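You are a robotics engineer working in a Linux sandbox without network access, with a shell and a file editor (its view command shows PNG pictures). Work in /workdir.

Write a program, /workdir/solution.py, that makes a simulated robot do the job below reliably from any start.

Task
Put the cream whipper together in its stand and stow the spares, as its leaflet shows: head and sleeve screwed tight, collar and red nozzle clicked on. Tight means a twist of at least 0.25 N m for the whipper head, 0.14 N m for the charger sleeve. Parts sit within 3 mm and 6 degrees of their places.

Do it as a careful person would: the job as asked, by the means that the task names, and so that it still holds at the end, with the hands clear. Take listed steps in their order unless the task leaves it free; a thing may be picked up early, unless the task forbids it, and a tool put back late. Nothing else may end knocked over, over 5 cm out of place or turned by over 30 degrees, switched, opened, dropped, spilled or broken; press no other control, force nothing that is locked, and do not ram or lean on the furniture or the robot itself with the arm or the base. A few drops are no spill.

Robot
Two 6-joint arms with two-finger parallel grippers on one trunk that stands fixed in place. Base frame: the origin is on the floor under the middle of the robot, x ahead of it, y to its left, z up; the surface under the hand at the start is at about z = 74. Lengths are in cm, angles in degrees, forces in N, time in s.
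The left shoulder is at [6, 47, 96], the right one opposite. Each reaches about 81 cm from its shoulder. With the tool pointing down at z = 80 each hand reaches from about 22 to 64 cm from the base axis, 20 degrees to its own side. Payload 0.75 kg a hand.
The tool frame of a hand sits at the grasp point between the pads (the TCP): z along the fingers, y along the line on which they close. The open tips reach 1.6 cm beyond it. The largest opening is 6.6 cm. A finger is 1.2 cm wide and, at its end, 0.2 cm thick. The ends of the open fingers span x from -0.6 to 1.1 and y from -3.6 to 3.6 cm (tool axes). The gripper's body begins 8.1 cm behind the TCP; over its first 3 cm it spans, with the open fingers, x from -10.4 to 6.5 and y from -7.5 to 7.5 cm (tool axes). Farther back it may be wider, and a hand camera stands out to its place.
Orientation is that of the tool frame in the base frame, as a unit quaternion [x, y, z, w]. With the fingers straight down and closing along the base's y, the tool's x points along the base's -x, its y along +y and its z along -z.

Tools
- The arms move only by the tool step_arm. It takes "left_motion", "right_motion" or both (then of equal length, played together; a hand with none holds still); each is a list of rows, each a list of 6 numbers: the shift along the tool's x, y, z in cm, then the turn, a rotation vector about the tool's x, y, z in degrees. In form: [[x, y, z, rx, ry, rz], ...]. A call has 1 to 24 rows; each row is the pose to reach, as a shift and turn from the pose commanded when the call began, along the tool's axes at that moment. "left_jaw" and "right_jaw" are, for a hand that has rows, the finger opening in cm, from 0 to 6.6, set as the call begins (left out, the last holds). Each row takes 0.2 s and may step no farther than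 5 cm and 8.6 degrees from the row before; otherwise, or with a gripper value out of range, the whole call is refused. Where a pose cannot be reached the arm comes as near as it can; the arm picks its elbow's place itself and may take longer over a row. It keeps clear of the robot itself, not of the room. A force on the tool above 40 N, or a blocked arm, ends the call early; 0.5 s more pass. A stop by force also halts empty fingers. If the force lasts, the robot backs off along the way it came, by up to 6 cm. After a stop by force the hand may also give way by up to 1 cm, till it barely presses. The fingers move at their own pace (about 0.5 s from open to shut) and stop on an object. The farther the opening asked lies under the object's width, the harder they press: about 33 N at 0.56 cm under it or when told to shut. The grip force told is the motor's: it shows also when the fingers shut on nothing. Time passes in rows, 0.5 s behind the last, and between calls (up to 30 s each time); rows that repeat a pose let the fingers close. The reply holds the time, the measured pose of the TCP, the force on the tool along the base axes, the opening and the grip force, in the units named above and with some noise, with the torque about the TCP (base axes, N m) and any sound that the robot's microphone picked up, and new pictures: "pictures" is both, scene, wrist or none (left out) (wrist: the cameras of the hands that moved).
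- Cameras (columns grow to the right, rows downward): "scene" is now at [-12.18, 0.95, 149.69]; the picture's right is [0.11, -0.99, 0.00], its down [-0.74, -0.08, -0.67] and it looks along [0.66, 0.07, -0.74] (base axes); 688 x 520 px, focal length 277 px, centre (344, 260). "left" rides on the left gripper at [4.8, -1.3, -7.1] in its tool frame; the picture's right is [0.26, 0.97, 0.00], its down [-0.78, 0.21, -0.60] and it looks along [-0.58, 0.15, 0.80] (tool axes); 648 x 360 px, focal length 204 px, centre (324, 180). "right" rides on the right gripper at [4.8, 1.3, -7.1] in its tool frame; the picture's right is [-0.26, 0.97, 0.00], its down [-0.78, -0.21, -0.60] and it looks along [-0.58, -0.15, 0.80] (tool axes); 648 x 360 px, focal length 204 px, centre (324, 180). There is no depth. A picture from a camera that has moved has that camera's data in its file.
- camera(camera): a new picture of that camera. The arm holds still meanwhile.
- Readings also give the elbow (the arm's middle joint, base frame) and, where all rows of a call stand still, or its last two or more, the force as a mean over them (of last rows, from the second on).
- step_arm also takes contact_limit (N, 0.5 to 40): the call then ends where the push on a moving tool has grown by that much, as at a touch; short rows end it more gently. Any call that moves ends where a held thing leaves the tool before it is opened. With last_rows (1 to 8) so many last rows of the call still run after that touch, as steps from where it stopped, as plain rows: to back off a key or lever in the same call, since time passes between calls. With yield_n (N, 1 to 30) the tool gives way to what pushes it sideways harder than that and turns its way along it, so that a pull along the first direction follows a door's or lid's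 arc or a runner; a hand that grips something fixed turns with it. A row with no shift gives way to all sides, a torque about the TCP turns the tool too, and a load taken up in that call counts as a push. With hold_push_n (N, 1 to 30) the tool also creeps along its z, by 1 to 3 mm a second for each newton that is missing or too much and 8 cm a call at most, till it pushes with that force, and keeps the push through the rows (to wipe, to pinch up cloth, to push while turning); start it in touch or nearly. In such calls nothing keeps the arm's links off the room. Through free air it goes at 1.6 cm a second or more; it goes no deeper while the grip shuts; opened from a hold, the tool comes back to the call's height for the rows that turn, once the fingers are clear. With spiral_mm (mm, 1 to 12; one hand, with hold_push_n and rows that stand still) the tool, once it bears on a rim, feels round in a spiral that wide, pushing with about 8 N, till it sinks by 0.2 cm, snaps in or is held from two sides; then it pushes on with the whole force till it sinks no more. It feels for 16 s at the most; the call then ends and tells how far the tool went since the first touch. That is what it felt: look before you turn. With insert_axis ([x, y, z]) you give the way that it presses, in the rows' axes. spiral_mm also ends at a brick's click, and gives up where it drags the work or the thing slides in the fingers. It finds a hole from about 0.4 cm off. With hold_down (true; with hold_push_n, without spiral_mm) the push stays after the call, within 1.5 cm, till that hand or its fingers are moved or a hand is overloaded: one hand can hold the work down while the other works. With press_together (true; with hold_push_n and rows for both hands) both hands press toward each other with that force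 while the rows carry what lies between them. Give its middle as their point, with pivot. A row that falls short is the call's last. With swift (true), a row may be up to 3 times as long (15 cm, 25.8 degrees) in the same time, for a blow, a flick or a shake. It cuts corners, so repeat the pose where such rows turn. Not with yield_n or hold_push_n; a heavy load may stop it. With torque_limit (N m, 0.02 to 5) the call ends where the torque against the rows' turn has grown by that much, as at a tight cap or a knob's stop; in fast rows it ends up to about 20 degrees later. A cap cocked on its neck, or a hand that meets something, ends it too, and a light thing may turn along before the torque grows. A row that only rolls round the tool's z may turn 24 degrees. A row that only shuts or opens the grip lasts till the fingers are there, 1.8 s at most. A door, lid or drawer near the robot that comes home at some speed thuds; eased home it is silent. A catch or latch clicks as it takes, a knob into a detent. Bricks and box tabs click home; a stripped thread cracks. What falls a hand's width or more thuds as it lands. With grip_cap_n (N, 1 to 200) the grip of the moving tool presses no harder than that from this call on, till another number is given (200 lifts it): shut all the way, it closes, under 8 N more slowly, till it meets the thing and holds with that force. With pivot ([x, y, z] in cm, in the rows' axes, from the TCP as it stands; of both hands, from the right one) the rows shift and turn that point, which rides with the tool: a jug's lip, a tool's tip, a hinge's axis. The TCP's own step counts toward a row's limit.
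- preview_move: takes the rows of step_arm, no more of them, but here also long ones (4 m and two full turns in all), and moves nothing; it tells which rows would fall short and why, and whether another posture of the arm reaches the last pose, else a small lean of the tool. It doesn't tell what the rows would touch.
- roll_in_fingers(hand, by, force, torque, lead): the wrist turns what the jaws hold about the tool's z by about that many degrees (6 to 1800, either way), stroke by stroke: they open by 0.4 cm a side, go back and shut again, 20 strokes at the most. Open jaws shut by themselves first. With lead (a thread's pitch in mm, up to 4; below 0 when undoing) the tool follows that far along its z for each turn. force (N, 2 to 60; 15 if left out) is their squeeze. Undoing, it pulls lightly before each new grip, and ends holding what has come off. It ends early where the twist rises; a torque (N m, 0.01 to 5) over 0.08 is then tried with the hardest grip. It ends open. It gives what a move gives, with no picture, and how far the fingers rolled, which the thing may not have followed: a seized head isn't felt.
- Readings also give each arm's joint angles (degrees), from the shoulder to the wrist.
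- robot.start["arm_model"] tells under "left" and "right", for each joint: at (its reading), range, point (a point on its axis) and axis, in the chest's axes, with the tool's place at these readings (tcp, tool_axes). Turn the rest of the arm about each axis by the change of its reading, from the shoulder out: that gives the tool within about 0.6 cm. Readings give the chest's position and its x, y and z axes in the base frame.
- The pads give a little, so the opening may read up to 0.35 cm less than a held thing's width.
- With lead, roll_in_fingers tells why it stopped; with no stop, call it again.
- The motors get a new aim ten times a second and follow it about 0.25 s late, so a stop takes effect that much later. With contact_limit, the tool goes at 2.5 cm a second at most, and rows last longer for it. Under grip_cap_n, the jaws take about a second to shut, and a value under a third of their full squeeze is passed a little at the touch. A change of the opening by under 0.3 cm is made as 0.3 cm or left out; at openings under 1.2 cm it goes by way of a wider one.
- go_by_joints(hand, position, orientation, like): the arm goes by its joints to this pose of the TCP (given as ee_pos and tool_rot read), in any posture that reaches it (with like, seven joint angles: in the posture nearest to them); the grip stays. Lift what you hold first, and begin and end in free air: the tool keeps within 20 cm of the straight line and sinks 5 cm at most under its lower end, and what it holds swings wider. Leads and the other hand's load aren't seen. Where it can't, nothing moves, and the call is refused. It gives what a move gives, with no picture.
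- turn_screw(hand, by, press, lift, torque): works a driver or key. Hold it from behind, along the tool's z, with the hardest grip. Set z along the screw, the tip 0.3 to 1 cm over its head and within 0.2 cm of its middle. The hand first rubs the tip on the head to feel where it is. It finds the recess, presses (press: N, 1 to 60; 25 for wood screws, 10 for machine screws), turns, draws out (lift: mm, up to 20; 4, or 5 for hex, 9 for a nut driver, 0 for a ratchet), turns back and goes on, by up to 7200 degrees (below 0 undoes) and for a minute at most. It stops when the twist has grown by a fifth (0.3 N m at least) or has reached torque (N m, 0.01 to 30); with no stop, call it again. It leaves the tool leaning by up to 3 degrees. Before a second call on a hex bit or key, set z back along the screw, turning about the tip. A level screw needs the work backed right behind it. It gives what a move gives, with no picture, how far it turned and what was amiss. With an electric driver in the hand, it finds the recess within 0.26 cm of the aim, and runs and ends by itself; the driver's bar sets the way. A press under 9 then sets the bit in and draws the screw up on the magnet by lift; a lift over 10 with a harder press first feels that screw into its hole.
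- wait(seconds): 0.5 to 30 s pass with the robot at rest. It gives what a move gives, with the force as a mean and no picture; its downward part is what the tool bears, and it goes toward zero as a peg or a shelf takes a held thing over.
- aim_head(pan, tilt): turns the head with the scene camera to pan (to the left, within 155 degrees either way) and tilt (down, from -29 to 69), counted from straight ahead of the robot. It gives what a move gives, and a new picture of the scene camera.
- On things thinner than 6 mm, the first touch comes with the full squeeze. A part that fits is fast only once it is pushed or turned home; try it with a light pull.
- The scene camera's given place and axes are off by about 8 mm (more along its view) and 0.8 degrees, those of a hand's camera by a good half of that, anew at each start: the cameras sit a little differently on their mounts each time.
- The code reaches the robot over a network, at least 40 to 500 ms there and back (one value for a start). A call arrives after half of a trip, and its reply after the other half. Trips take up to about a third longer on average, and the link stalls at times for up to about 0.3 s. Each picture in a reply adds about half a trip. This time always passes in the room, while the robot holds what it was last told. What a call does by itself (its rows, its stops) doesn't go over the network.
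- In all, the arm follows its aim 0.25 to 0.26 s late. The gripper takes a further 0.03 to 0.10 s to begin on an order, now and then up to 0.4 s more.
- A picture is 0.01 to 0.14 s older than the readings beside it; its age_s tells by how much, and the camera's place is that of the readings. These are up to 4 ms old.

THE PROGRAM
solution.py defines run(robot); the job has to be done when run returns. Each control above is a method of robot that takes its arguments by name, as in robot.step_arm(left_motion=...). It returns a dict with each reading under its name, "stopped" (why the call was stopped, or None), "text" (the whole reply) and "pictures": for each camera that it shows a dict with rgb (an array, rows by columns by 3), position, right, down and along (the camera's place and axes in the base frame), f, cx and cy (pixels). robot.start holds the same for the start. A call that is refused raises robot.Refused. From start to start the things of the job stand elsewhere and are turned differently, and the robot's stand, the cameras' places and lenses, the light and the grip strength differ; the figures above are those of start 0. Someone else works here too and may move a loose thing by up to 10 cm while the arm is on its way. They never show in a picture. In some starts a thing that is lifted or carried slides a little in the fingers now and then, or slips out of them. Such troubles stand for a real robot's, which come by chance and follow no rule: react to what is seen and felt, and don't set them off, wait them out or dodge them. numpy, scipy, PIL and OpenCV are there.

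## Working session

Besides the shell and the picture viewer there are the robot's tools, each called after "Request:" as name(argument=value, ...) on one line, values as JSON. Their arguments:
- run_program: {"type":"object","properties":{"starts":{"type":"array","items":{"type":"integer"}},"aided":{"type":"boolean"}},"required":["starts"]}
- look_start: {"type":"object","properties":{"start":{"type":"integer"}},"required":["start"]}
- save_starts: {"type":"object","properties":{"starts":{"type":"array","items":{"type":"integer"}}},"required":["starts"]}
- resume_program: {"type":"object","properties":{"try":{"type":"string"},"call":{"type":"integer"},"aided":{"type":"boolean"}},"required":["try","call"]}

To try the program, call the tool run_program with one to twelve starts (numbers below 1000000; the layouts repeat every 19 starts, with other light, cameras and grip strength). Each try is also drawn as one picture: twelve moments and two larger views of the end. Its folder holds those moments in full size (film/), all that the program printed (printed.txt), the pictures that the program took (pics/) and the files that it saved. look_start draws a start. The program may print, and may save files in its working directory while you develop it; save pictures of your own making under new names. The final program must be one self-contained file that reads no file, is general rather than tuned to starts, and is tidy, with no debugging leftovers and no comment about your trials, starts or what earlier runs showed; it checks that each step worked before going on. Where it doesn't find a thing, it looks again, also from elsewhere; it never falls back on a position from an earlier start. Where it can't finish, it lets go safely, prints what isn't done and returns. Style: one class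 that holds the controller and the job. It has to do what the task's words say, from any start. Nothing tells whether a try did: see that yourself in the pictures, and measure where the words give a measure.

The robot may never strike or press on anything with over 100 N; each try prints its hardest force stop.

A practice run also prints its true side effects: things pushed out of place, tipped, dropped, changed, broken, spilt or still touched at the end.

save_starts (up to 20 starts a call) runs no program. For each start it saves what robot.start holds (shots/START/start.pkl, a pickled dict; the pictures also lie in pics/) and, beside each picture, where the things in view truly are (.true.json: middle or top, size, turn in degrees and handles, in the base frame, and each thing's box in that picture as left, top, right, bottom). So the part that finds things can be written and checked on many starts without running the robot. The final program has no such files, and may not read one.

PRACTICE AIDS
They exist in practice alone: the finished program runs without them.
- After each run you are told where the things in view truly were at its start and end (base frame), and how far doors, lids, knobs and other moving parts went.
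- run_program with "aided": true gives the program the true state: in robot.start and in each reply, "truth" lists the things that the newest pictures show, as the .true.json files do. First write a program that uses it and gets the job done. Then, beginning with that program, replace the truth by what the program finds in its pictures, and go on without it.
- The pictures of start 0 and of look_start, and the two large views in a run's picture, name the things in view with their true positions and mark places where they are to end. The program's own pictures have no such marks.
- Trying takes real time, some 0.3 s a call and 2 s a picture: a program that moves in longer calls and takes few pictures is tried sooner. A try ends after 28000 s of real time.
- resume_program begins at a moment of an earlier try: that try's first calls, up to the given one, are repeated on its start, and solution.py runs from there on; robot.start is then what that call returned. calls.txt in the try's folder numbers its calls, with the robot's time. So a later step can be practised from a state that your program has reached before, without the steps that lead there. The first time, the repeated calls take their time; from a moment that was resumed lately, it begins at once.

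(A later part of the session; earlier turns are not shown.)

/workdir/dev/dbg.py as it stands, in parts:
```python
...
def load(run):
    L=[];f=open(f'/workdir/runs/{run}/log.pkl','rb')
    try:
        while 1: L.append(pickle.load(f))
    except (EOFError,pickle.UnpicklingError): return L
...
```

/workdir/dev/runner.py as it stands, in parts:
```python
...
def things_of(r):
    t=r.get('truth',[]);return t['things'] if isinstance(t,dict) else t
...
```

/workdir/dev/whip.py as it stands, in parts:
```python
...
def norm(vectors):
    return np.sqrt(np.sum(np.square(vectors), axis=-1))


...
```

```bash
cd /workdir && cat dev/src/45_find.py
```

```text
    # ------------------------------------------------------------ finding things
    def match(self, thing, views, shifts):
        """How well the run of the pictures' edges suits a thing, for each of some shifts."""
        total, count = np.zeros(len(shifts)), np.full(len(shifts), 3.0 * len(views) + 10)
        wide = norm(shifts).max() > 2.5
        for view in views:
            if wide and not self.in_sight(view, project(view, self.middle(thing) + shifts[::7])).any():
                continue
            points, _, normals = self.edges_in(view, thing, wide or view.covered, thing.kind == "collar")
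            stride = 1 + len(points) // (32 if wide and not thing.shape.knobs else 70)
            (nu, nv), points = normals[::stride].T, points[::stride]
            if len(points):
                local = sum(np.float32(part @ view.pose[1]) for part in (points - view.pose[0], shifts[:, None]))
                grain = sample(view.grain, local[..., :2] * (view.f / np.maximum(local[..., 2:], 0.01))
                               + np.float32(view.centre)).reshape(len(shifts), -1)
                total += grain @ np.float32([nu ** 2 - nv ** 2, 2 * nu * nv, 0 * nu]).T.ravel()
                count += np.sqrt(grain[:, 2::3].sum(1) * len(points))
        return total / count

    def best_of(self, thing, views, poses, shifts, toll=0.01):
        """Puts a thing at the pose and shift that suit the pictures best."""
        found = []
        for thing.pose in poses:
            scores = self.match(thing, views, shifts) - toll * norm(shifts)
            found.append((scores.max(), (thing.pose[0] + shifts[scores.argmax()], thing.pose[1])))
        score, thing.pose = max(found, key=lambda each: each[0])
        return score

    @staticmethod
    def in_sight(view, pixels):
        return sample(view.open, pixels) > 0

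    def chart(self, view, ground):
        """Adds to a picture where it shows each spot of the ground, and in what tint against the bare table."""
        view.ground, sight = np.float32(project(view, ground).clip(-9, 9999)), view.pose[0] - ground
        view.shown = self.in_sight(view, view.ground) & (sight[..., 2] > 0.45 * norm(sight))
        for thing in self.things:
            if thing.kind == "leaflet":
                view.shown[view.shown.copy()] = ~self.hidden_by(thing, ground[view.shown], view.pose[0])
        view.tints = np.log(sample(view.rgb, view.ground) + np.float32(8)) @ TINT_AXES
        table = view.shown & (np.abs(ground - [42, 5, TABLE]) < [18, 40, 1]).all(-1)
        view.tints -= np.median(view.tints[table if table.sum() > 0.2 * view.shown.sum() else view.shown], 0)

    def overview(self, views):
        """The table from above: the tint that most pictures show, and how near an edge is in every one of them."""
        tints, edges = [], []
        for view in views:
            edge, clear = (cv2.GaussianBlur(cv2.remap(each, view.ground, None, cv2.INTER_LINEAR), (0, 0), 2.5)
                           for each in (np.hypot(view.grain[..., 0], view.grain[..., 1]), np.float32(view.open)))
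            shown = view.shown & (clear > 0.6)
            tints.append(np.where(shown[..., None], view.tints, 9))
            edges.append(np.where(shown, edge / (clear + 0.01), 9))
        count, edge = np.sum(np.less(edges, 9), 0), np.minimum(np.min(edges, 0), 0.8)
        tint = np.take_along_axis(np.sort(np.stack(tints, -1)), count[..., None, None] // 2, -1)[..., 0]
        bare = cv2.erode(np.uint8((edge < 0.25) & (norm(tint / [0.5, 0.12, 0.15]) < 1)), np.ones((7, 7), np.uint8))
        table = cv2.morphologyEx(np.pad(bare, 50), cv2.MORPH_CLOSE, np.ones((95, 95), np.uint8))[50:-50, 50:-50]
        return Record(views=views, tint=tint, edge=edge, bare=bare, trust=np.minimum(count / 3, 1) ** 2, table=table)

    @staticmethod
    def likeness(kind, overview):
        wanted = KINDS[kind].tint
        return overview.trust / (1 + norm((overview.tint - wanted) / ([0.35, 0.15, 0.15] + 0.3 * norm(wanted[1:]))) ** 4)

    def floor_under(self, spots):
        """The height of the table, or of a plate on it."""
        floor = np.full(spots.shape[:-1], TABLE)
        for thing in self.things:
            if thing.kind in ("block", "stand"):
                over = (np.abs((spots - thing.pose[0]) @ thing.pose[1]) < thing.shape.plate)[..., :2].all(-1)
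                floor = np.where(over, thing.pose[0][2] + thing.shape.plate[2], floor)
        return floor

    @staticmethod
    def resting(shape, spot, tilt, yaw):
        """The pose of a shape that rests on a spot, its middle over it."""
        rotation = about(Z, yaw) @ about(Y, tilt)
        return spot - rotation[:, 2] * [1, 1, 0] * shape.height / 2 - Z * (shape.rims[:, 0] @ rotation[2]).min(), rotation

    def hunches(self, kind, overview):
        """Patches of spots at which something of a kind's tint stands, the likeliest first."""
        radius = KINDS[kind].shape.pieces[0].r.max()
        edged = np.clip(overview.edge / 0.2 - 0.3 if radius > 2 else overview.edge * overview.table / 0.2 - 1, 0, 1)
        looks = cv2.blur(self.likeness(kind, overview) * edged, [int(1.6 * radius / CELL) | 1] * 2)
        likely = looks > max(0.2 * looks.max(), 0.03)
        spots, looks = GROUND[likely], looks[likely]
        spots[:, 2] = self.floor_under(spots)
        for thing in self.things:
            free = self.distance_to(thing, spots + [[0.9 * Z], [1.7 * Z]]).min(0) > 0.6 * min(radius, 1.2)
            spots, looks = spots[free], looks[free]
        patch = (spots // 10) @ [100, 1, 0]
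        return [spots[patch == each] for each in sorted(set(patch), key=lambda each: -looks[patch == each].max())]

    @staticmethod
    def yaws(shape, tilt, step):
        """Yaws between which a shape's ends move by about a step."""
        return [0] if not shape.knobs and tilt % 180 == 0 else np.arange(0, 360, min(57 * step / shape.bound, 30))

    def examine(self, kind, views, spots, step=0.8):
        """The thing of a kind that best suits the pictures at one of some spots, whichever way it rests."""
        shape, centre, choices = KINDS[kind].shape, spots.mean(0), []
        for tilt in KINDS[kind].rests:
            thing = Record(kind=kind, shape=shape, host=None)
            poses = [self.resting(shape, centre, tilt, yaw) for yaw in self.yaws(shape, tilt, step)]
            thing.score = self.best_of(thing, views, poses, spots - centre, 0)
            if thing.score > 0.15:
                self.fit(thing, views, [0.3, 0.3, 0.08, 0, 0, 10], reach=2)
                thing.score = self.match(thing, views, np.zeros((1, 3)))[0] * self.roundness(thing, views)
            thing.score -= 0.06 * (tilt != KINDS[kind].rests[0])
            choices.append(thing)
        return max(choices, key=lambda thing: thing.score)

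    def roundness(self, thing, views):
        """1 where most pictures show edges of all directions at a small thing, less where it is just a straight edge."""
        middle, shares = self.middle(thing), []
        for view in views if thing.shape.bound < 2 else []:
            patch = middle + disc(1, 0.11) @ swing(Z, unit(middle - view.pose[0])).T * thing.shape.bound
            grain = sample(view.grain, project(view, patch))
            if grain[:, 2].mean() > 0.7 and self.shows(view, middle[None], [thing])[0]:
                shares.append((norm(grain[:, :2]).sum() - norm(grain[:, :2].sum(0))) / grain[:, 2].sum())
        return np.clip(np.quantile(shares, 0.3) / 0.16, 0.4, 1) if shares else 1

    def find_leaflets(self, scene, views):
        """The leaflets lean back in a row behind the things, where the head's camera shows them whole."""
        for y in (10, -58):
            leaflet = Record(kind="leaflet", shape=LEAFLET, host=None)
            poses = [self.resting(LEAFLET, np.array([67, y, TABLE]), -60, yaw) for yaw in np.arange(-9, 10, 1.5)]
            if self.best_of(leaflet, [scene], poses, disc(24, 0.3) * [0.6, 1, 1], 0) > 0.25:
                self.best_of(leaflet, views, [(leaflet.pose[0], pose[1]) for pose in poses], disc(7, 0.3))
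                self.fit(leaflet, views, [1, 1, 0.2, 0, 1, 2])
                self.things.append(leaflet)

    def find_plate(self, kind, overview):
        """The stand or the block: an oblong of its tint with other tints around, either way round."""
        shape, looks, found = KINDS[kind].shape, self.likeness(kind, overview), []
        patch = GROUND[:141, :141] - GROUND[70, 70]
        for yaw in range(0, 180, 5):
            outside = (np.abs(patch @ about(Z, yaw)) - shape.plate)[..., :2].max(-1)
            inside, around = outside < 0, np.abs(outside - 1.2) < 0.8
            score = cv2.filter2D(looks, -1, inside / inside.sum() - around / around.sum())
            found.append((score.max(), yaw, GROUND.reshape(-1, 3)[score.argmax()] - 0.9 * Z))
        _, yaw, spot = max(found)
        thing = Record(kind=kind, shape=shape, host=None)
        poses = [self.resting(shape, spot, 0, yaw + way + off) for way in (0, 180) for off in range(-6, 7, 2)]
        self.best_of(thing, overview.views, poses, disc(1.8, 0.15))
        thing.score = self.fit(thing, overview.views, [0.5, 0.5, 0.5, 0, 0, 3])
        return thing

    @staticmethod
    def cover(thing, views):
        """Blots a thing's turned pieces out of the pictures, so that their edges aren't taken for another's."""
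        corners = (thing.pose[0] + thing.shape.corners @ thing.pose[1].T).reshape(len(thing.shape.solids), -1, 3)
        for view, (solid, points) in product(views, zip(thing.shape.solids, corners)):
            view.covered = True
            if solid[-1] and ((points - view.pose[0]) @ view.pose[1][:, 2]).min() > 0.5:
                outline = cv2.convexHull(project(view, points).round().astype(np.int32))
                for image in (view.open, view.grain):
                    cv2.fillConvexPoly(image, outline, 0)
                    cv2.polylines(image, [outline], True, 0, 2 if thing.shape.plate else 4)

    def find(self, kinds, views):
        """Finds one more thing for each of these kinds in some pictures, the clearest first.  Returns those found."""
        for view in views:
            self.chart(view, GROUND + Z * (self.floor_under(GROUND)[..., None] - TABLE))
        for thing in self.things[1:]:
            self.cover(thing, views)
        found, wanted, tried = [], list(kinds), {}
        for share in (0.75, 0.5):
            for kind in list(wanted):
                overview = self.overview(views)
                if KINDS[kind].shape.plate:
                    choices = [self.find_plate(kind, overview)]
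                else:
                    patches = {(kind, *spots[0] // 10): spots for spots in self.hunches(kind, overview)}
                    tried.update({key: self.examine(kind, views, patches[key]) for key in patches.keys() - tried})
                    choices = [tried[key] for key in patches]
                thing = max(choices, key=lambda each: each.score, default=None)
                if thing and thing.score > share * KINDS[kind].score:
                    found.append(thing)
                    wanted.remove(kind)
                    self.things.append(thing)
                    self.cover(thing, views)
                    tried = {key: each for key, each in tried.items() if norm(each.pose[0] - thing.pose[0]) > 8}
        return found

    def vantage(self, arm, thing, target, distance, taken):
        """The posture from which a hand's camera best shows a spot on a thing, from a new side."""
        eye, axes = self.mount_pose(arm, arm.errors[6:12])
        sight = axes @ unit(np.array([0, -0.3, 1]))
        distances = distance * np.array([1, 1.25, 1.6, 2.1, 2.8])[:, None]
        sights = ATTITUDES @ sight
        eyes = target - distances[..., None] * sights
        q = self.joints_for(arm, (eyes - ATTITUDES @ eye, ATTITUDES))
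        cost = (2 * np.log(distances) + np.abs(angle_between(sights, -Z) - 42) / 40
                + np.abs(q - arm.q).max(-1) / 200 + np.where(self.leeway(q) > 3, 0, np.inf)
                + np.maximum(q[..., 4] - 95, 0) / 12 + np.maximum(48 - q[..., 2], 0) / 40
                + sum(np.maximum(60 - angle_between(sights, target - view.pose[0]), 0) / 35 for view in taken))
        order = np.argsort(cost, axis=None)[:np.isfinite(cost).sum()]
        q, eyes = q.reshape(-1, 6)[order], eyes.reshape(-1, 3)[order]
        for first in range(0, len(order), 60):
            batch = slice(first, first + 60)
            free = self.clearance(arm, q[batch], WIDE) > 2
            for other in self.things:
                if other is not thing:
                    free &= ~self.hidden_by(other, target + unit(eyes[batch] - target), eyes[batch])
            if free.any():
                return q[batch][free.argmax()]
        raise RuntimeError(f"the {arm.name} camera can't get a clear view")

    def glance(self, arm):
        return self.prepare(self.look(arm))

    def close_ups(self, arm, thing, target, count=2, distance=None, taken=(), above=0):
        """Some more pictures of a spot on a thing, each from another side, with the hand above a height all around."""
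        views, distance, unknown = list(taken), distance or 10.5 + 1.3 * min(thing.shape.bound, 5), self.unknown
        if above:
            self.unknown = unknown + [Record(shape=shape_of(extra=[(50, 0, 0, above, 35, 70, 0)]), pose=TABLETOP)]
        try:
            for _ in range(count):
                self.travel(arm, self.vantage(arm, thing, target, distance, views))
                if arm.jaw < WIDE:
                    self.set_jaw(arm, WIDE, rows=3)
                views.append(self.glance(arm))
        finally:
            self.unknown = unknown
        return views

    def take_stock(self):
        """Calibrates the arms and finds all things, keeping high above them meanwhile."""
        self.things, self.unknown = self.things[:1], [Record(shape=UNSEEN, pose=TABLETOP)]
        self.call("aim_head", pan=-3, tilt=50)
        views = self.survey()
        self.calibrate(views)
        self.park(self.arms[1])
        self.find_leaflets(self.glance(None), [self.prepare(view) for view in views])
        plates = self.find(["block", "stand"], views)
        drop = np.mean([thing.pose[0][2] - TABLE for thing in plates] or [0])
        for arm in self.arms:
            arm.errors[14] -= drop
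        for each in views + self.things[1:]:
            each.pose = each.pose[0] - drop * Z, each.pose[1]
        self.find([name for name, kind in KINDS.items() if not kind.shape.plate for _ in range(kind.count)], views)
        for name in ("stand", *GRIPS):
            self.confirm(name, views)
            if name == "flask":
                self.unknown = [Record(shape=OFF_MAP, pose=TABLETOP)]

    def confirm(self, kind, views):
        """Takes a close look at things of a kind that the survey showed poorly, and searches for missing ones."""
        doubtful = [thing for thing in self.things
                    if thing.kind == kind and kind in GRIPS and thing.score < 0.7 * KINDS[kind].score]
        for thing in doubtful:
            try:
                self.inspect(self.nearest_arm(thing.pose[0]), thing)
            except RuntimeError:
                self.forget(thing, thing.pose[0])
                doubtful += self.find([kind], views) if len(doubtful) < KINDS[kind].count + 2 else []
        while sum(thing.kind == kind for thing in self.things) < KINDS[kind].count:
            self.search(kind)

    def nearest_arm(self, place):
        return min(self.arms, key=lambda arm: norm(arm.shoulder - place))

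    def forget(self, thing, place):
        """Drops a thing from those that are known, and notes where to look for it first."""
        self.things = [each for each in self.things if each is not thing]
        self.last_seen[thing.kind] = np.array([*place[:2], TABLE])

    def search(self, kind):
        """Looks for a thing from several sides: where it was seen last, then ever farther off."""
        spots = np.array(list(product((31, 47, 63), range(-32, 50, 15), [TABLE])))
        spots = spots[np.all([self.distance_to(thing, spots + 2 * Z) > 0 for thing in self.things
                              if thing.kind in ("deck", "leaflet")], 0)]
        if kind in self.last_seen:
            spots = [self.last_seen[kind], *spots[norm(spots - self.last_seen[kind]).argsort()]]
        for spot in spots:
            with suppress(RuntimeError):
                views = self.close_ups(self.nearest_arm(spot), None, spot + 2 * Z, 4, 22, above=KINDS[kind].shape.height)
                for thing in self.find([kind], views):
                    if kind in GRIPS:
                        self.inspect(self.nearest_arm(thing.pose[0]), thing)
                    return thing
        raise LookupError(f"the {kind} is nowhere to be seen")

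    def riders(self, host):
        """All that is mounted on a thing, from the bottom up."""
        return [each for thing in self.things if thing.host is host for each in (thing, *self.riders(thing))]

    def shift(self, thing, pose):
        """Notes a new pose for a thing, and with it for all that it bears."""
        for rider in self.riders(thing):
            rider.pose = compose(pose, compose(inverse(thing.pose), rider.pose))
        thing.pose = pose

    def refit(self, thing, views, reach):
        """Corrects a thing's pose by some pictures.  Tells whether they show it."""
        before = thing.pose
        yaws = [yaw for yaw in self.yaws(thing.shape, round(angle_between(thing.pose[1][:, 2], Z), -1), 0.4)
                if min(yaw, 360 - yaw) * thing.shape.bound < 80 * reach]
        score = self.best_of(thing, views, [(before[0], about(Z, yaw) @ before[1]) for yaw in yaws], disc(reach, 0.08))
        self.fit(thing, views, [0.2, 0.2, 0.1, 0, 0, 5 * (len(yaws) > 1)])
        shown = max(score, self.match(thing, views, np.zeros((1, 3)))[0]) > 0.45 * KINDS[thing.kind].score
        thing.pose, after = before, thing.pose
        if shown:
            self.shift(thing, after)
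        return shown

    def is_gone(self, thing, view):
        """Whether a picture should show a good part of a thing, and doesn't."""
        shown = len(self.edges_in(view, thing)[0])
        return shown > 30 and self.match(thing, [view], disc(0.4, 0.06)).max() < 0.35 * KINDS[thing.kind].score

    def mouth_signs(self, sleeve, views):
        """For each picture of an end of the sleeve, how well it suits: the mouth is unevenly lit, the closed end evenly."""
        signs = []
        for view, (height, way) in product(views, ((0, -1), (sleeve.shape.height, 1))):
            face = sleeve.pose[0] + (disc(1, 0.15) + height * Z) @ sleeve.pose[1].T
            if angle_between(view.pose[0] - face[0], way * sleeve.pose[1][:, 2]) < 68 and self.shows(view, face, [sleeve]).all():
                signs.append(way * np.log(0.12 / np.log(sample(view.rgb, project(view, face)).mean(1) + 1).std()))
        return signs

    def inspect(self, arm, part):
        """Measures how a loose part lies, from close by.  Returns the pictures."""
        views = self.close_ups(arm, part, self.middle(part), above=2 * (self.middle(part)[2] - TABLE))
        spots = self.middle(part) + disc(1.2, 0.1)
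        spots[:, 2] = self.floor_under(self.middle(part))
        self.forget(part, self.middle(part))
        found = self.examine(part.kind, views, spots, 0.3)
        if found.score < 0.75 * KINDS[part.kind].score:
            views = self.close_ups(arm, part, self.middle(found), taken=views, above=part.shape.height)
            found = self.examine(part.kind, views, spots, 0.3)
        if found.score < 0.5 * KINDS[part.kind].score or self.is_gone(found, views[-1]):
            raise RuntimeError(f"the {part.kind} isn't where it was")
        part.pose = found.pose
        self.things.append(part)
        if part.kind == "sleeve":
            while abs(sum(self.mouth_signs(part, views))) < 0.8 and len(views) < 5:
                views = self.close_ups(arm, part, self.middle(part), 1, taken=views)
            if sum(self.mouth_signs(part, views)) < 0:
                part.pose = compose(part.pose, (part.shape.height * Z, DOWN))
        return views

    def inspect_seat(self, arm, step):
        """Measures where the host of a step stands, from close by.  Returns the pictures."""
        host, stand = self.named(step.host), self.named("stand")
        self.shift(host, (np.r_[host.pose[0][:2], LEVELS[host.kind]], host.pose[1]))
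        views = self.close_ups(arm, host, self.seat(step)[0] + step.rim * Z)
        if self.refit(host, views, 1.5) and not self.is_gone(host, views[-1]):
            return views
        things = self.things
        for thing in (*self.riders(stand), stand):
            self.forget(thing, thing.pose[0])
        try:
            moved = self.search("stand")
        finally:
            self.things = things
        self.shift(stand, moved.pose)
        raise RuntimeError(f"the {step.host} wasn't where it had been")

    def named(self, kind):
        return next(thing for thing in self.things if thing.kind == kind)

    def seat(self, step):
        return compose(self.named(step.host).pose, (step.seat, np.eye(3)))[0], np.eye(3)
```

```bash
cd /workdir && sed -n 1,330p dev/src/50_hands.py
```

```text
    # ------------------------------------------------------------ choosing grips
    @staticmethod
    def grip_at(tilt, height, depth, aside=0.0):
        """A part's pose in the tool frame, pinched at a height of its own, so far along the fingers."""
        rotation = about(Y, tilt) @ DOWN
        return np.array([PAD[0], aside, depth]) - height * rotation[..., 2], rotation

    def grips_for(self, part):
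        """All grips on a part, and how much each counts against a plan."""
        pinches = GRIPS[part.kind].pinches
        grips = [np.concatenate(each) for each in zip(*(self.grip_at(TILTS, *pinch) for pinch in pinches))]
        return grips, np.concatenate([np.abs(TILTS - 15) / 160 + 0.8 * (k > 0) for k in range(len(pinches))])

    @staticmethod
    def holding(pose, grip, spin=0.0, rise=0.0):
        """The tool's pose that holds a part at a pose, spun about the part's axis and raised."""
        place, rotation = compose((pose[0] + np.multiply.outer(rise, Z), pose[1] @ about(Z, spin)), inverse(grip))
        return place, np.broadcast_to(rotation, place.shape + (3,)).copy()

    def stances(self, arm, part, pose, grips, rises, opening=None):
        """How awkward it is to have a part at a pose and above it, by grip and spin: infinite where it can't be."""
        tools = self.holding(pose, (grips[0][..., None, None, :], grips[1][..., None, None, :, :]),
                             SPINS[:, None], np.array(rises, float))
        q, (_, roll, dip) = self.joints_for(arm, tools), np.moveaxis(tools[1][..., 0, 2, :], -1, 0)
        leeway = np.where(np.ptp(q, axis=-2).max(-1) < 50, self.leeway(q).min(-1), -1)
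        gap = np.where((leeway > 0) & (np.abs(roll) < 0.6) & (dip < 0.1), 9.0, 0)
        checks = [(k, opening or GRIPS[part.kind].open) for k in range(len(rises))]
        if rises is ON_TABLE and not part.shape.knobs:
            checks.append((0, 0))  # Nothing else may stand between the fingers.
        for k, jaw in checks:
            fits = gap > 0.12
            if fits.any():
                gap[fits] = np.minimum(gap[fits], self.clearance(arm, q[fits][:, k], jaw, part))
        return (np.where(gap > 0.12, 0.6 / np.maximum(gap, 0.12), np.inf) + 6 / (4 + np.maximum(leeway, 0))
                + 2 * np.abs(roll) + np.maximum(62 - q[..., 0, 2], 0) / 15)

    def options(self, part, pose, rises=ON_TABLE, wanted=True):
        """The stances of both arms in all grips on a part, or in the wanted ones."""
        grips, tolls = self.grips_for(part)
        costs = np.full((2, len(tolls), len(SPINS)), np.inf)
        for arm, cost, chosen in zip(self.arms, costs, np.broadcast_to(wanted, costs.shape[:2])):
            cost[chosen] = self.stances(arm, part, pose, (grips[0][chosen], grips[1][chosen]), rises)
        return costs + tolls[:, None]

    def free_spots(self, part, count):
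        """Spots in reach of both arms with the most room around them."""
        spots = disc(20, 2) * [0.5, 1, 1] + [39, 0, TABLE]
        room = np.min([self.distance_to(thing, spots + 0.9 * Z) - thing.shape.height / 4
                       for thing in self.things if thing is not part], 0)
        room, chosen = np.minimum(room, 6) - 0.15 * norm(spots - [33, 0, TABLE]), []
        for _ in range(count):
            chosen.append(spots[room.argmax()])
            room[norm(spots - chosen[-1]) < 7] = -99
        return chosen

    def stopovers(self, part):
        """Poses in which a part could be set down on the way, and whether it would stand shakily."""
        for spot, tilt in product(self.free_spots(part, 3), KINDS[part.kind].rests):
            lying = tilt % 180 > 0
            for yaw in range(0, 360, 30) if lying else [0]:
                pose = self.resting(part.shape, spot, tilt, yaw)
                corners = pose[0] + part.shape.corners @ pose[1].T
                if all(self.distance_to(thing, corners).min() > 1 for thing in self.things if thing is not part):
                    yield pose, not tilt and part.shape.height > 5 * part.shape.pieces[0].r[1]

    def plan(self, part, step):
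        """The easiest way to get a part to a step's seat, or without a step just out of the way."""
        spins = self.options(part, part.pose)
        taking = spins.min(2)
        giving = self.options(part, self.seat(step), step.rises).min(2) if step else np.full(taking.shape, np.inf)
        ways = [(taking + giving, None)]
        if ways[0][0].min() > 6 and np.isfinite(taking).any():
            for pose, shaky in self.stopovers(part):
                stop = self.options(part, pose, wanted=np.isfinite(np.minimum(taking, giving))).min(2) + shaky
                ways.append((taking + stop + min((stop + giving).min(), 20) + 0.5, pose))
        costs, stopover = min(ways, key=lambda way: way[0].min())
        side, k = np.unravel_index(costs.argmin(), costs.shape)
        return Record(part=part, cost=costs.min(), arm=self.arms[side], stopover=stopover,
                      grip=[each[k] for each in self.grips_for(part)[0]], spin=SPINS[spins[side, k].argmin()])

    def hindrance(self, part):
        """The loose part that stands in the way of taking another."""
        things, costs = self.things, []
        for other in things:
            if other.kind in GRIPS and other is not part and not other.host and norm(other.pose[0] - part.pose[0]) < 12:
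                self.things = [thing for thing in things if thing is not other]
                costs.append((min(self.options(part, part.pose).min(), 20 + norm(other.pose[0] - part.pose[0])), other))
        self.things = things
        if not costs:
            raise RuntimeError(f"no hand gets at the {part.kind}")
        return min(costs, key=lambda each: each[0])[1]

    # ------------------------------------------------------------ taking and leaving
    def pick(self, way):
        """Takes a loose part, after a last look from right above it."""
        arm, part, grip, spin = way.arm, way.part, way.grip, way.spin
        arm.point = PAD
        self.set_jaw(arm, GRIPS[part.kind].open)
        self.travel(arm, self.joints_for(arm, self.holding(part.pose, grip, spin, 3.5)))
        view = self.glance(arm)
        if self.is_gone(part, view) or not self.refit(part, [*way.views, view], 0.3):
            raise RuntimeError(f"the {part.kind} has moved")
        self.settle(arm, self.holding(part.pose, grip, spin, 3.2), 0.15, 2)
        goal = self.holding(part.pose, grip, spin)
        if not self.slide(arm, goal) or norm(self.tool(arm)[0] - goal[0]) > 0.9:
            raise RuntimeError(f"the fingers don't get around the {part.kind}")
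        self.settle(arm, goal, 0.07, 3)
        self.shut(arm, part, grip, GRIPS[part.kind].width)
        self.lift(arm, 3.5)

    def shut(self, arm, part, grip, width):
        """Shuts the fingers on a part, which they square up and centre between them."""
        self.set_jaw(arm, 0, GRIPS[part.kind].force, 6)
        if not -0.45 < arm.opening - width < 0.03:
            raise RuntimeError(f"the fingers didn't get the {part.kind}")
        place, rotation = compose(inverse(self.tool(arm)), part.pose)
        height = (PAD - place) @ rotation[:, 2]
        pinched = (place + rotation[:, 2] * height) * [1, 0, 1] + grip[0] * Y
        rotation = swing(rotation[:, 2], rotation[:, 2] * [1, 0, 1]) @ rotation
        arm.held, arm.grip, arm.width = part, (pinched - rotation[:, 2] * height, rotation), width

    def lift(self, arm, rise):
        place, rotation = self.tool(arm)
        self.slide(arm, (place + rise * Z, rotation))

    def carried(self, arm):
        """The pose of the part in a hand."""
        arm.held.pose = compose(self.tool(arm), arm.grip)
        return arm.held.pose

    def has_slid(self, arm, view):
        """Whether a held part has slid between the pads, by a picture and, if that says so, by one more from higher up.

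        Its new place is noted."""
        part, tool, ticks = arm.held, self.tool(arm), disc(2.4, 0.08)[:, [0, 2, 1]]
        shifts, pose = ticks @ tool[1].T, self.carried(arm)
        swings = [compose(tool, compose((PAD, about(Y, tilt)), (arm.grip[0] - PAD, arm.grip[1])))
                  for tilt in range(-48, 49, 6)]
        views = [view]
        while True:
            kept = [self.best_of(part, [each], [pose], shifts[norm(shifts) < 0.3]) for each in views]
            shifted = self.best_of(part, views, [pose], shifts), part.pose
            swung = self.best_of(part, views, swings, shifts) - 0.08, part.pose
            part.pose = found = max(shifted, swung, key=lambda each: each[0])[1]
            slid = all(self.match(part, [each], np.zeros((1, 3)))[0] > 1.1 * score + 0.05 for each, score in zip(views, kept))
            if not slid or len(views) > 1:
                break
            self.lift(arm, 2.5)
            # The camera rides with the part, so only the background has changed.
            views.append(self.glance(arm))
            views[1].pose = view.pose
        if slid:
            arm.grip = compose(inverse(tool), found)
        self.carried(arm)
        return slid

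    def lower(self, arm, pose, spin, rise, force, speed=0.25):
        """Moves a held part down toward a pose with a push.  Returns by how much its foot then misses the pose."""
        self.slide(arm, self.holding(pose, arm.grip, spin, rise), speed, np.r_[-force * Z, 0, 0, 0])
        return self.carried(arm)[0] - pose[0]

    def relax(self, arm):
        self.follow(arm, np.tile(arm.q, (2, 1)), np.zeros(6))

    def release(self, arm, rise=3.0):
        """Takes the push off, opens the fingers a little and draws them up."""
        self.relax(arm)
        arm.held = None
        self.set_jaw(arm, max(arm.width, arm.opening) + ROOM, rows=3)
        if rise:
            self.lift(arm, rise)

    def hover(self, arm, pose, rises):
        """Carries a held part to above a pose.  Returns the spin that suits the arm, and a picture from there."""
        for _ in range(3):
            costs = self.stances(arm, arm.held, pose, arm.grip, rises)
            if np.isinf(costs.min()):
                costs = self.stances(arm, arm.held, pose, arm.grip, np.maximum(rises, 0.8), arm.opening + 0.4)
            if np.isinf(costs.min()):
                raise RuntimeError(f"the {arm.held.kind} can't be placed in this grip")
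            spin = SPINS[costs.argmin()]
            self.travel(arm, self.joints_for(arm, self.holding(pose, arm.grip, spin, rises[-1])))
            view = self.glance(arm)
            if not self.has_slid(arm, view):
                break
        arm.point = arm.grip[0]
        return spin, view

    def set_down(self, arm, pose):
        """Puts a held part on the table."""
        part = arm.held
        spin = self.hover(arm, pose, ON_TABLE)[0]
        self.settle(arm, self.holding(pose, arm.grip, spin, 1), 0.15, 2)
        miss = self.lower(arm, pose, spin, -0.05, 1.5)
        part.pose = pose[0] + miss * [1, 1, 0], part.pose[1] if part.shape.knobs else pose[1]
        self.release(arm)

    # ------------------------------------------------------------ joining
    def sink(self, arm, step, aim, spin, rise):
        """Lowers a held part bit by bit until it bears on something or is in.  Returns by how much it misses its aim."""
        snaps, lowest = self.snaps, step.caught - 0.4
        for level in np.linspace(rise, lowest, 2 + int((rise - lowest) / 1.3))[1:]:
            miss = self.lower(arm, aim, spin, level, 3)
            if miss[2] > level + 0.6:
                break
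        if step.click and miss[2] < (step.caught if step.clear > step.rim else step.rim + 0.3):
            for force in range(8, 30, 4):
                if self.snaps == snaps:
                    miss = self.lower(arm, aim, spin, max(miss[2] - 0.3, 0), force, 0.15)
        return miss

    def insert(self, arm, step, views):
        """Brings a held part into its seat, and tells whether it clicked.

        Where it bears on the rim, it is tried again at the likeliest place beside that."""
        host, snaps = self.named(step.host), self.snaps
        spin, view = self.hover(arm, self.seat(step), step.rises)
        if self.is_gone(host, view) or not self.refit(host, [*views, view], 0.3):
            raise RuntimeError(f"the {step.host} has moved")
        seat, rise, shifts = self.seat(step), step.clear, disc(0.6, 0.04)
        belief = prior = (1 + (norm(shifts) / 0.15) ** 2) ** -2.0
        reach = np.exp(-0.5 * (norm(shifts[:, None] - shifts) / 0.1) ** 2)
        for tried in range(16):
            if tried % 4 == 2 and self.has_slid(arm, self.glance(arm)):
                belief, rise = prior, step.clear
            aim = seat[0] + shifts[(reach @ belief).argmax()], seat[1]
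            self.settle(arm, self.holding(aim, arm.grip, spin, rise + 0.35), 0.4 * step.slack, 4)
            miss = self.sink(arm, step, aim, spin, rise)
            if miss[2] < step.caught or self.snaps > snaps:
                if not step.click:
                    self.lower(arm, (aim[0] + miss * [1, 1, 0], aim[1]), spin, max(miss[2] - 0.8, 0), 4)
                return self.snaps > snaps
            belief = belief * np.where(norm((seat[0] + shifts - aim[0] - miss)[:, :2]) < step.slack, 0.15, 1)
            rise = max(step.rim, miss[2])
        raise RuntimeError(f"the {step.kind} doesn't go into its place")

    def best_stance(self, part, grips, rises, opening, rate):
        """The arm, the grip's number and the costs of its spins that rate best for work on a mounted part."""
        choices = [(arm, k, costs) for arm in self.arms
                   for k, costs in enumerate(self.stances(arm, part, (part.pose[0], np.eye(3)), grips, rises, opening))]
        arm, k, costs = min(choices, key=lambda choice: rate(*choice[1:]))
        if np.isinf(costs.min()):
            raise RuntimeError(f"no hand gets at the {part.kind}")
        return arm, k, costs

    def press(self, part, step):
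        """Presses a part with the lower corners of both fingertips, across earlier presses.  Tells whether it is home."""
        height, opening = step.press
        tilts, pose, snaps = np.arange(-50, 51, 10.0), (part.pose[0], np.eye(3)), self.snaps
        grips = self.grip_at(tilts, height, 1.55)
        grips = grips[0] + np.outer(0.45 * np.sign(tilts), X), grips[1]
        again = 3 * sum(np.cos(np.radians(SPINS - spin)) ** 2 for spin in part.presses)
        arm, k, costs = self.best_stance(part, grips, (0.4, 2), opening,
                                         lambda k, costs: (costs + again).min() + abs(tilts[k]) / 40)
        grip, spin = (grips[0][k], grips[1][k]), SPINS[(costs + again).argmin()]
        part.presses.append(spin)
        arm.point = grip[0] + height * grip[1][:, 2]
        self.travel(arm, self.joints_for(arm, self.holding(pose, grip, spin, 2.5)))
        self.set_jaw(arm, opening, rows=4)
        self.settle(arm, self.holding(pose, grip, spin, 1.1), 0.08)
        for force in (2, 8, 14, 20, 27):
            if self.snaps == snaps:
                self.slide(arm, self.holding(pose, grip, spin), 0.15, np.r_[-force * Z, 0, 0, 0])
        sunk = compose(self.tool(arm), grip)[0][2] - pose[0][2] < 0.35
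        self.relax(arm)
        self.lift(arm, 2.5)
        return self.snaps > snaps if step.click else sunk and len(part.presses) > 1

    @staticmethod
    def stroke_of(costs):
        """The longest run of fairly easy spins, clockwise."""
        easy = np.tile(costs < costs.min() + 2, 2)
        lengths = [np.append(easy[first:first + 17], False).argmin() for first in range(len(costs))]
        return 10.0 * (np.argmax(lengths) + np.arange(max(lengths)))[::-1]

    def turning(self, arm, part, step, grip, width, spins, press):
        """Takes a new hold of a threaded part, pushes it down and turns it.  Yields the twist at each further spin."""
        seat, thread = self.seat(step), step.thread
        pose = seat[0] + Z * thread.pitch * max(TURNS - part.turned / 360, 0), seat[1]
        part.pose = pose[0], about(Z, heading(part.pose[1][:, 0]))
        now = compose(self.tool(arm), grip)
        back = np.linspace(spins[0] + 90 - (spins[0] + 90 - heading(now[1][:, 0])) % 360, spins[0], 20)
        rises = np.r_[now[0][2] - pose[0][2], np.full(20, thread.lift)]
        self.follow(arm, self.pace(arm, self.joints_for(arm, self.holding(pose, grip, np.r_[back[0], back], rises)), 2))
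        self.settle(arm, self.holding(pose, grip, spins[0]), *((0.06, 5) if press > 20 else (0.15, 2)))
        self.shut(arm, part, grip, width)
        for start, end in zip(spins, spins[1:]):
            level = np.r_[pose[0][:2], max(self.carried(arm)[0][2], pose[0][2] - 0.6)], pose[1]
            path, push = self.joints_for(arm, self.holding(level, grip, np.linspace(start, end, 9))), np.r_[-press * Z, 0, 0, 0]
            if not self.follow(arm, np.vstack([path[[0] * 4 * any(push != arm.push)], self.pace(arm, path, 2)]), push):
                press -= 3
            part.turned += start - end
            self.carried(arm)
            yield end, self.twist(arm, pose[0])

    def twist(self, arm, axis):
        """The torque on a hand about an upright axis."""
        lever = (self.tool(arm)[0] - axis) / 100
        return self.reply[arm.name + "_ft_torque"][2] + np.cross(lever, self.reply[arm.name + "_force"])[2]

    def run_down(self, arm, part, step, grip, stroke, angle):
        """Turns a threaded part by an angle, in strokes that begin where the fingers miss its lever."""
        usual, goal = GRIPS[part.kind], part.turned + angle
        fingers = self.hand_balls(usual.open)[:, :3]
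        while part.turned < goal - 1:
            places, rotations = self.holding((part.pose[0], np.eye(3)), grip, stroke[:-1])
            gaps = self.distance_to(part, places[:, None] + fingers @ np.swapaxes(rotations, 1, 2), True).min(1)
            first = stroke[np.minimum(gaps, 0.45).argmax()]
            length = min(first - stroke[-1], goal - part.turned)
            spins = np.linspace(first, first - length, 2 + int(length / 45))
            twists = list(self.turning(arm, part, step, grip, usual.width, spins, 15))
            if part.turned < 360 * TURNS:
                part.running += twists
            self.release(arm, 0)

    def tighten(self, arm, part, step, grip, width, spins):
        """Turns a threaded part on in small steps.  Tells whether the twist rose enough above that of running freely."""
        wanted, gains, tight = step.thread.twist, [0.0], False
        for spin, twist in self.turning(arm, part, step, grip, width, spins, step.thread.press):
            nearest = sorted(part.running, key=lambda each: abs(each[0] - spin))[:9]
            gains.append(twist - np.median([running for _, running in nearest]))
            tight = gains[-1] > wanted + 0.07 and gains[-2] > wanted or np.median(gains[-9:]) > wanted and len(gains) > 9
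            if tight:
                break
        self.release(arm, 0)
        return tight

    def screw(self, part, step):
        """Runs a part down its thread and tightens it.  The push on it keeps the flask from turning in its cup.
```

```bash
cd /workdir && sed -n '331,$p' dev/src/50_hands.py
```

```text
        The head needs more push than a pinch can give.  So at last the fingers take it across its inlet and outlet
        and stand on its top.  It ends with the outlet toward the robot."""
        usual, thread, tilts = GRIPS[part.kind], step.thread, np.arange(-60, 61, 10.0)
        self.forget(part, part.pose[0])
        try:
            arm, k, costs = self.best_stance(part, self.grip_at(tilts, *usual.pinches[0]), (0.3, thread.lift + 0.5), None,
                                             lambda k, costs: costs.min() + abs(tilts[k]) / 40
                                             + 20 / (len(self.stroke_of(costs)) + 0.1))
        finally:
            self.things.append(part)
        grip, stroke = self.grip_at(tilts[k], *usual.pinches[0]), self.stroke_of(costs)
        self.set_jaw(arm, usual.open)
        self.travel(arm, self.joints_for(arm, self.holding((part.pose[0], np.eye(3)), grip, stroke[0], 3.5)))
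        for _ in range(8):
            angle, first, hold = max(360 * TURNS - 40 - part.turned, 0), stroke[0], (grip, usual.width)
            if thread.across:
                yaw, first = min(((spin + side, spin) for spin in stroke[:max(len(stroke) - 6, 1)] for side in (90, -90)),
                                 key=lambda each: abs((each[0] + 150) % 360 - 180))
                angle += 70 + (heading(part.pose[1][:, 0]) - angle - 70 - yaw) % 360
                hold = self.grip_at(tilts[k], thread.across[0] + abs(tilts[k]) / 130, 1.6), thread.across[1]
            self.run_down(arm, part, step, grip, stroke, angle)
            if self.tighten(arm, part, step, *hold, np.arange(first, stroke[-1] - 1, -5)):
                part.pose = self.seat(step)[0], about(Z, heading(part.pose[1][:, 0]))
                self.lift(arm, 3.5)
                return True
            self.set_jaw(arm, usual.open)
        return False

    # ------------------------------------------------------------ the job
    def size_up(self, part, step):
        """Plans for a part from pictures that are taken close to it by the hand that is to fetch it."""
        views = self.inspect(self.nearest_arm(part.pose[0]), part)
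        way = self.plan(part, step)
        if np.isfinite(way.cost) and way.arm is not views[0].arm:
            views = self.close_ups(way.arm, part, self.middle(part))
            if not self.refit(part, views, 0.8):
                raise RuntimeError(f"the {part.kind} has moved")
        way.views = views
        return way

    def bring(self, step):
        """Fetches the part for a step, by way of the table where one grip won't do, and puts it in."""
        loose = [thing for thing in self.things if thing.kind == step.kind and not thing.host] or [self.search(step.kind)]
        part = loose[0] if len(loose) == 1 else min(loose, key=lambda thing: self.plan(thing, step).cost)
        for _ in range(6):
            way = self.size_up(part, step)
            if np.isinf(way.cost):
                way = self.size_up(self.hindrance(part), None)
            if np.isinf(way.cost):
                break
            if way.stopover:
                self.pick(way)
                self.set_down(way.arm, way.stopover)
                continue
            views = self.inspect_seat(way.arm, step)
            self.pick(way)
            part.fast = self.insert(way.arm, step, views) or not (step.press or step.thread)
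            part.host, part.pose = self.named(step.host), (self.seat(step)[0], about(Z, heading(part.pose[1][:, 0])))
            part.turned, part.running, part.presses = 0.0, [], []
            self.mounted[step.number] = part
            return self.release(way.arm)
        raise RuntimeError(f"no hand gets the {part.kind} to its place")

    def is_home(self, part, step):
        """Whether pictures from close by show a part in its seat."""
        arm = max(self.arms, key=lambda each: np.abs(each.q - PARKED).max())
        views = self.close_ups(arm, part, part.pose[0] + 0.75 * part.shape.height * Z)
        score = self.match(part, views, np.vstack([disc(0.7, 0.07) + rise * Z for rise in np.arange(-0.3, 0.7, 0.1)])).max()
        return score > 0.45 * KINDS[part.kind].score

    def do(self, step):
        if step.number not in self.mounted:
            self.bring(step)
        part = self.mounted[step.number]
        if not self.is_home(part, step):
            self.retrieve(part, step)
        for _ in range(4):
            part.fast = part.fast or (self.screw if step.thread else self.press)(part, step)
        if not part.fast:
            raise RuntimeError(f"the {part.kind} doesn't become fast")

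    def retrieve(self, part, step):
        """Looks for a part that doesn't show in its seat.  If it lies nowhere else, it is taken to be there after all."""
        self.forget(part, part.pose[0])
        try:
            self.search(part.kind)
        except LookupError:
            self.things.append(part)
        else:
            del self.mounted[step.number]
            raise RuntimeError(f"the {part.kind} didn't stay in its place")

    def recover(self):
        """Gets both hands empty and clear after something went wrong."""
        for arm in self.arms:
            if arm.held and not arm.held.host:
                self.lift(arm, 4)
                stops = [(self.stances(arm, arm.held, pose, arm.grip, (0.3, 3)).min() + shaky, pose)
                         for pose, shaky in self.stopovers(arm.held)]
                self.set_down(arm, min(stops, key=lambda stop: stop[0])[1])
            elif self.clearance(arm, arm.q)[0] < 2:
                arm.width = 0
                self.release(arm, 4)

    def persist(self, action, *arguments):
        """Tries something again and again, from a safe state each time."""
        for attempt in range(7):
            try:
                if attempt:
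                    self.recover()
                return action(*arguments)
            except RuntimeError as trouble:
                print(f"Trouble: {trouble}.")
        raise LookupError("no attempt succeeds")

    def withdraw(self):
        self.recover()
        for arm in sorted(self.arms, key=lambda each: -np.abs(each.q - PARKED).max()):
            self.park(arm)

    def work(self):
        """Does the leaflet's steps in their order, and takes the hands away whatever comes of it."""
        steps = list(STEPS)
        try:
            self.persist(self.take_stock)
            while steps:
                self.persist(self.do, steps[0])
                steps.pop(0)
        except LookupError as reason:
            print(f"Stopping, because {reason}. Not done: {', '.join(f'{step.kind} on {step.host}' for step in steps)}.")
        finally:
            with suppress(LookupError):
                self.persist(self.withdraw)


def run(robot):
    Whipper(robot).work()
```

```bash
cd /workdir && cat dev/off.py && ./py - <<'E'
from off import *
for run in ('037_start63','037_start66','037_start55'):
    L=load(run);last={}
    print(run)
    for n,(c,k,r) in enumerate(L):
        for t in things_of(r):
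            if 'stand' in t['name'] or ('collar' in t['name'] and '55' in run):
                p=(*t['centre'],t['yaw'])
                if t['name'] not in last or norm(np.array(p[:2])-last[t['name']][0][:2])>.25: print(n,c,round(r.get('t',0)),t['name'],p,'previously seen at call',last.get(t['name'],(0,0))[1])
                last[t['name']]=(np.array(p),n)
E
```

```text
"""offline replay helpers"""
from runner import *
from lab import upright,dots,label
from plot import *
import glob,sys
def world(run,ck='end'):
    s=int(run.split('start')[-1].split('_')[0]);w=Whipper(Record(start=pickle.load(open(f'/workdir/shots/{s%19}/start.pkl','rb'))))
    w.__dict__.update(pickle.load(open(f'/workdir/runs/{run}/ck_{ck}.pkl','rb')))
    for t in w.things:
        if t.kind in KINDS: t.shape=KINDS[t.kind].shape
    return w
def shape(k): return KINDS[k].shape if k in KINDS else dict(deck=DECK,leaflet=LEAFLET)[k]
def adopt(w,v,things=True):
    if things: w.things=[Record(kind=k,pose=p,shape=shape(k),host=None) for k,p in v.things]
    if v.arm: v.arm=w.arms[v.arm.side>0]
    v.robot=[(w.arms[a.side>0],q,o) for a,q,o in v.robot]
    for a,q,o in v.robot: a.q,a.opening=q,o
    return w.prepare(v)
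def show(w,t,v,size=240,half=None,c=None,r=.7,g=.7):
    n=upright(v,w.middle(t) if c is None else c,half or t.shape.bound*1.3,size);n.im=gam(n.im,g)
    if r: dots(n,w.edges_in(v,t)[0],r=r)
    return n.im
def gam(im,g=.65): return np.clip(255*(im/255.)**g,0,255).astype(np.uint8)
def runs(*pre): return sorted(os.path.basename(p) for x in pre for p in glob.glob(f'/workdir/runs/{x}*'))
def stock(run):
    """the survey of a run, with calibrated poses"""
    w=world(run,0);K=w.things;A=views(run);V=[adopt(w,v,False) for v in A[:21]]
    for v in V[:20]: v.pose=w.camera_pose(v)
    T={(t['name'],tuple(t['centre'])):t for v in V for t in v.truth};w.things=K[:1]
    return w,V,list(T.values()),K
def true_of(T,kind,p=np.zeros(3)):
    c=[x for x in T if NM.get(kind,kind) in x['name']];return min(c,key=lambda x:norm(true_mid(x)-p)) if c else None
037_start63
0 start 0 whipper stand (43.1, 5.8, 76.3, -89.0) previously seen at call 0
659 step_arm 1516 whipper stand (45.1, 8.8, 76.3, -79.0) previously seen at call 658
674 step_arm 1557 whipper stand (45.8, 8.9, 77.0, -76.0) previously seen at call 673
675 step_arm 1559 whipper stand (50.1, 9.9, 78.4, -55.0) previously seen at call 674
676 step_arm 1561 whipper stand (49.7, 11.2, 77.4, -55.0) previously seen at call 675
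677 step_arm 1564 whipper stand (48.8, 14.5, 79.4, -39.0) previously seen at call 676
679 step_arm 1569 whipper stand (46.5, 11.7, 76.3, -40.0) previously seen at call 678
681 step_arm 1576 whipper stand (43.5, 14.0, 76.3, -55.0) previously seen at call 680
682 step_arm 1578 whipper stand (41.9, 14.9, 76.3, -65.0) previously seen at call 681
686 step_arm 1587 whipper stand (42.6, 24.3, 76.3, -86.0) previously seen at call 685
037_start66
0 start 0 whipper stand (43.5, 4.2, 76.3, 83.0) previously seen at call 0
76 step_arm 185 whipper stand (35.7, 0.4, 76.3, 69.0) previously seen at call 75
037_start55
0 start 0 whipper stand (49.8, 15.9, 76.3, -77.0) previously seen at call 0
0 start 0 valve collar (71.2, 39.8, 75.0, 44.0) previously seen at call 0
228 step_arm 576 valve collar (66.2, 44.4, 75.0, 81.0) previously seen at call 227
229 camera 0 valve collar (66.3, 44.7, 75.0, 81.0) previously seen at call 228
```

```bash
cd /workdir && ./py - <<'E'
from off import *
L=load('037_start63')
for n in range(654,665):
    c,k,r=L[n]
    print(n,c,[ (a,len(b)) for a,b in k.items() if 'motion' in a],r.get('t'),*[ (h,r.get(h+'_ee_pos'),r.get(h+'_force')) for h in('left','right')])
E
dev/lg 037_start55 0 300 | head -70
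```

```text
654 step_arm [('left_motion', 3)] 1499.5 ('left', [38.53, -2.06, 81.71], [0.7, -2.3, -1.5]) ('right', [26.56, -47.03, 109.71], [0.0, -1.3, 1.7])
655 camera [] None ('left', None, None) ('right', None, None)
656 step_arm [('left_motion', 23)] 1505.3 ('left', [36.86, -0.28, 80.25], [0.6, 0.3, -0.8]) ('right', [26.56, -47.03, 109.71], [0.2, -1.3, 1.3])
657 camera [] None ('left', None, None) ('right', None, None)
658 camera [] None ('left', None, None) ('right', None, None)
659 step_arm [('left_motion', 24)] 1516.2 ('left', [26.74, 47.02, 109.8], [4.7, -0.4, 4.1]) ('right', [26.56, -47.03, 109.7], [-0.6, -1.4, 2.1])
660 step_arm [('left_motion', 2)] 1517.3 ('left', [26.74, 46.99, 109.79], [-0.6, -0.6, 1.7]) ('right', [26.56, -47.03, 109.7], [0.2, -1.3, 2.2])
661 step_arm [('right_motion', 18)] 1521.7 ('left', [26.74, 46.99, 109.79], [0.6, -0.6, 2.0]) ('right', [50.85, -18.64, 85.93], [-6.2, -4.2, -1.5])
662 camera [] None ('left', None, None) ('right', None, None)
663 step_arm [('right_motion', 20)] 1526.9 ('left', [26.74, 46.99, 109.79], [0.0, -0.2, 2.3]) ('right', [50.76, -10.73, 86.11], [-8.9, -8.8, -1.0])
664 camera [] None ('left', None, None) ('right', None, None)
 77 181 search collar
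 280 714 recover
```

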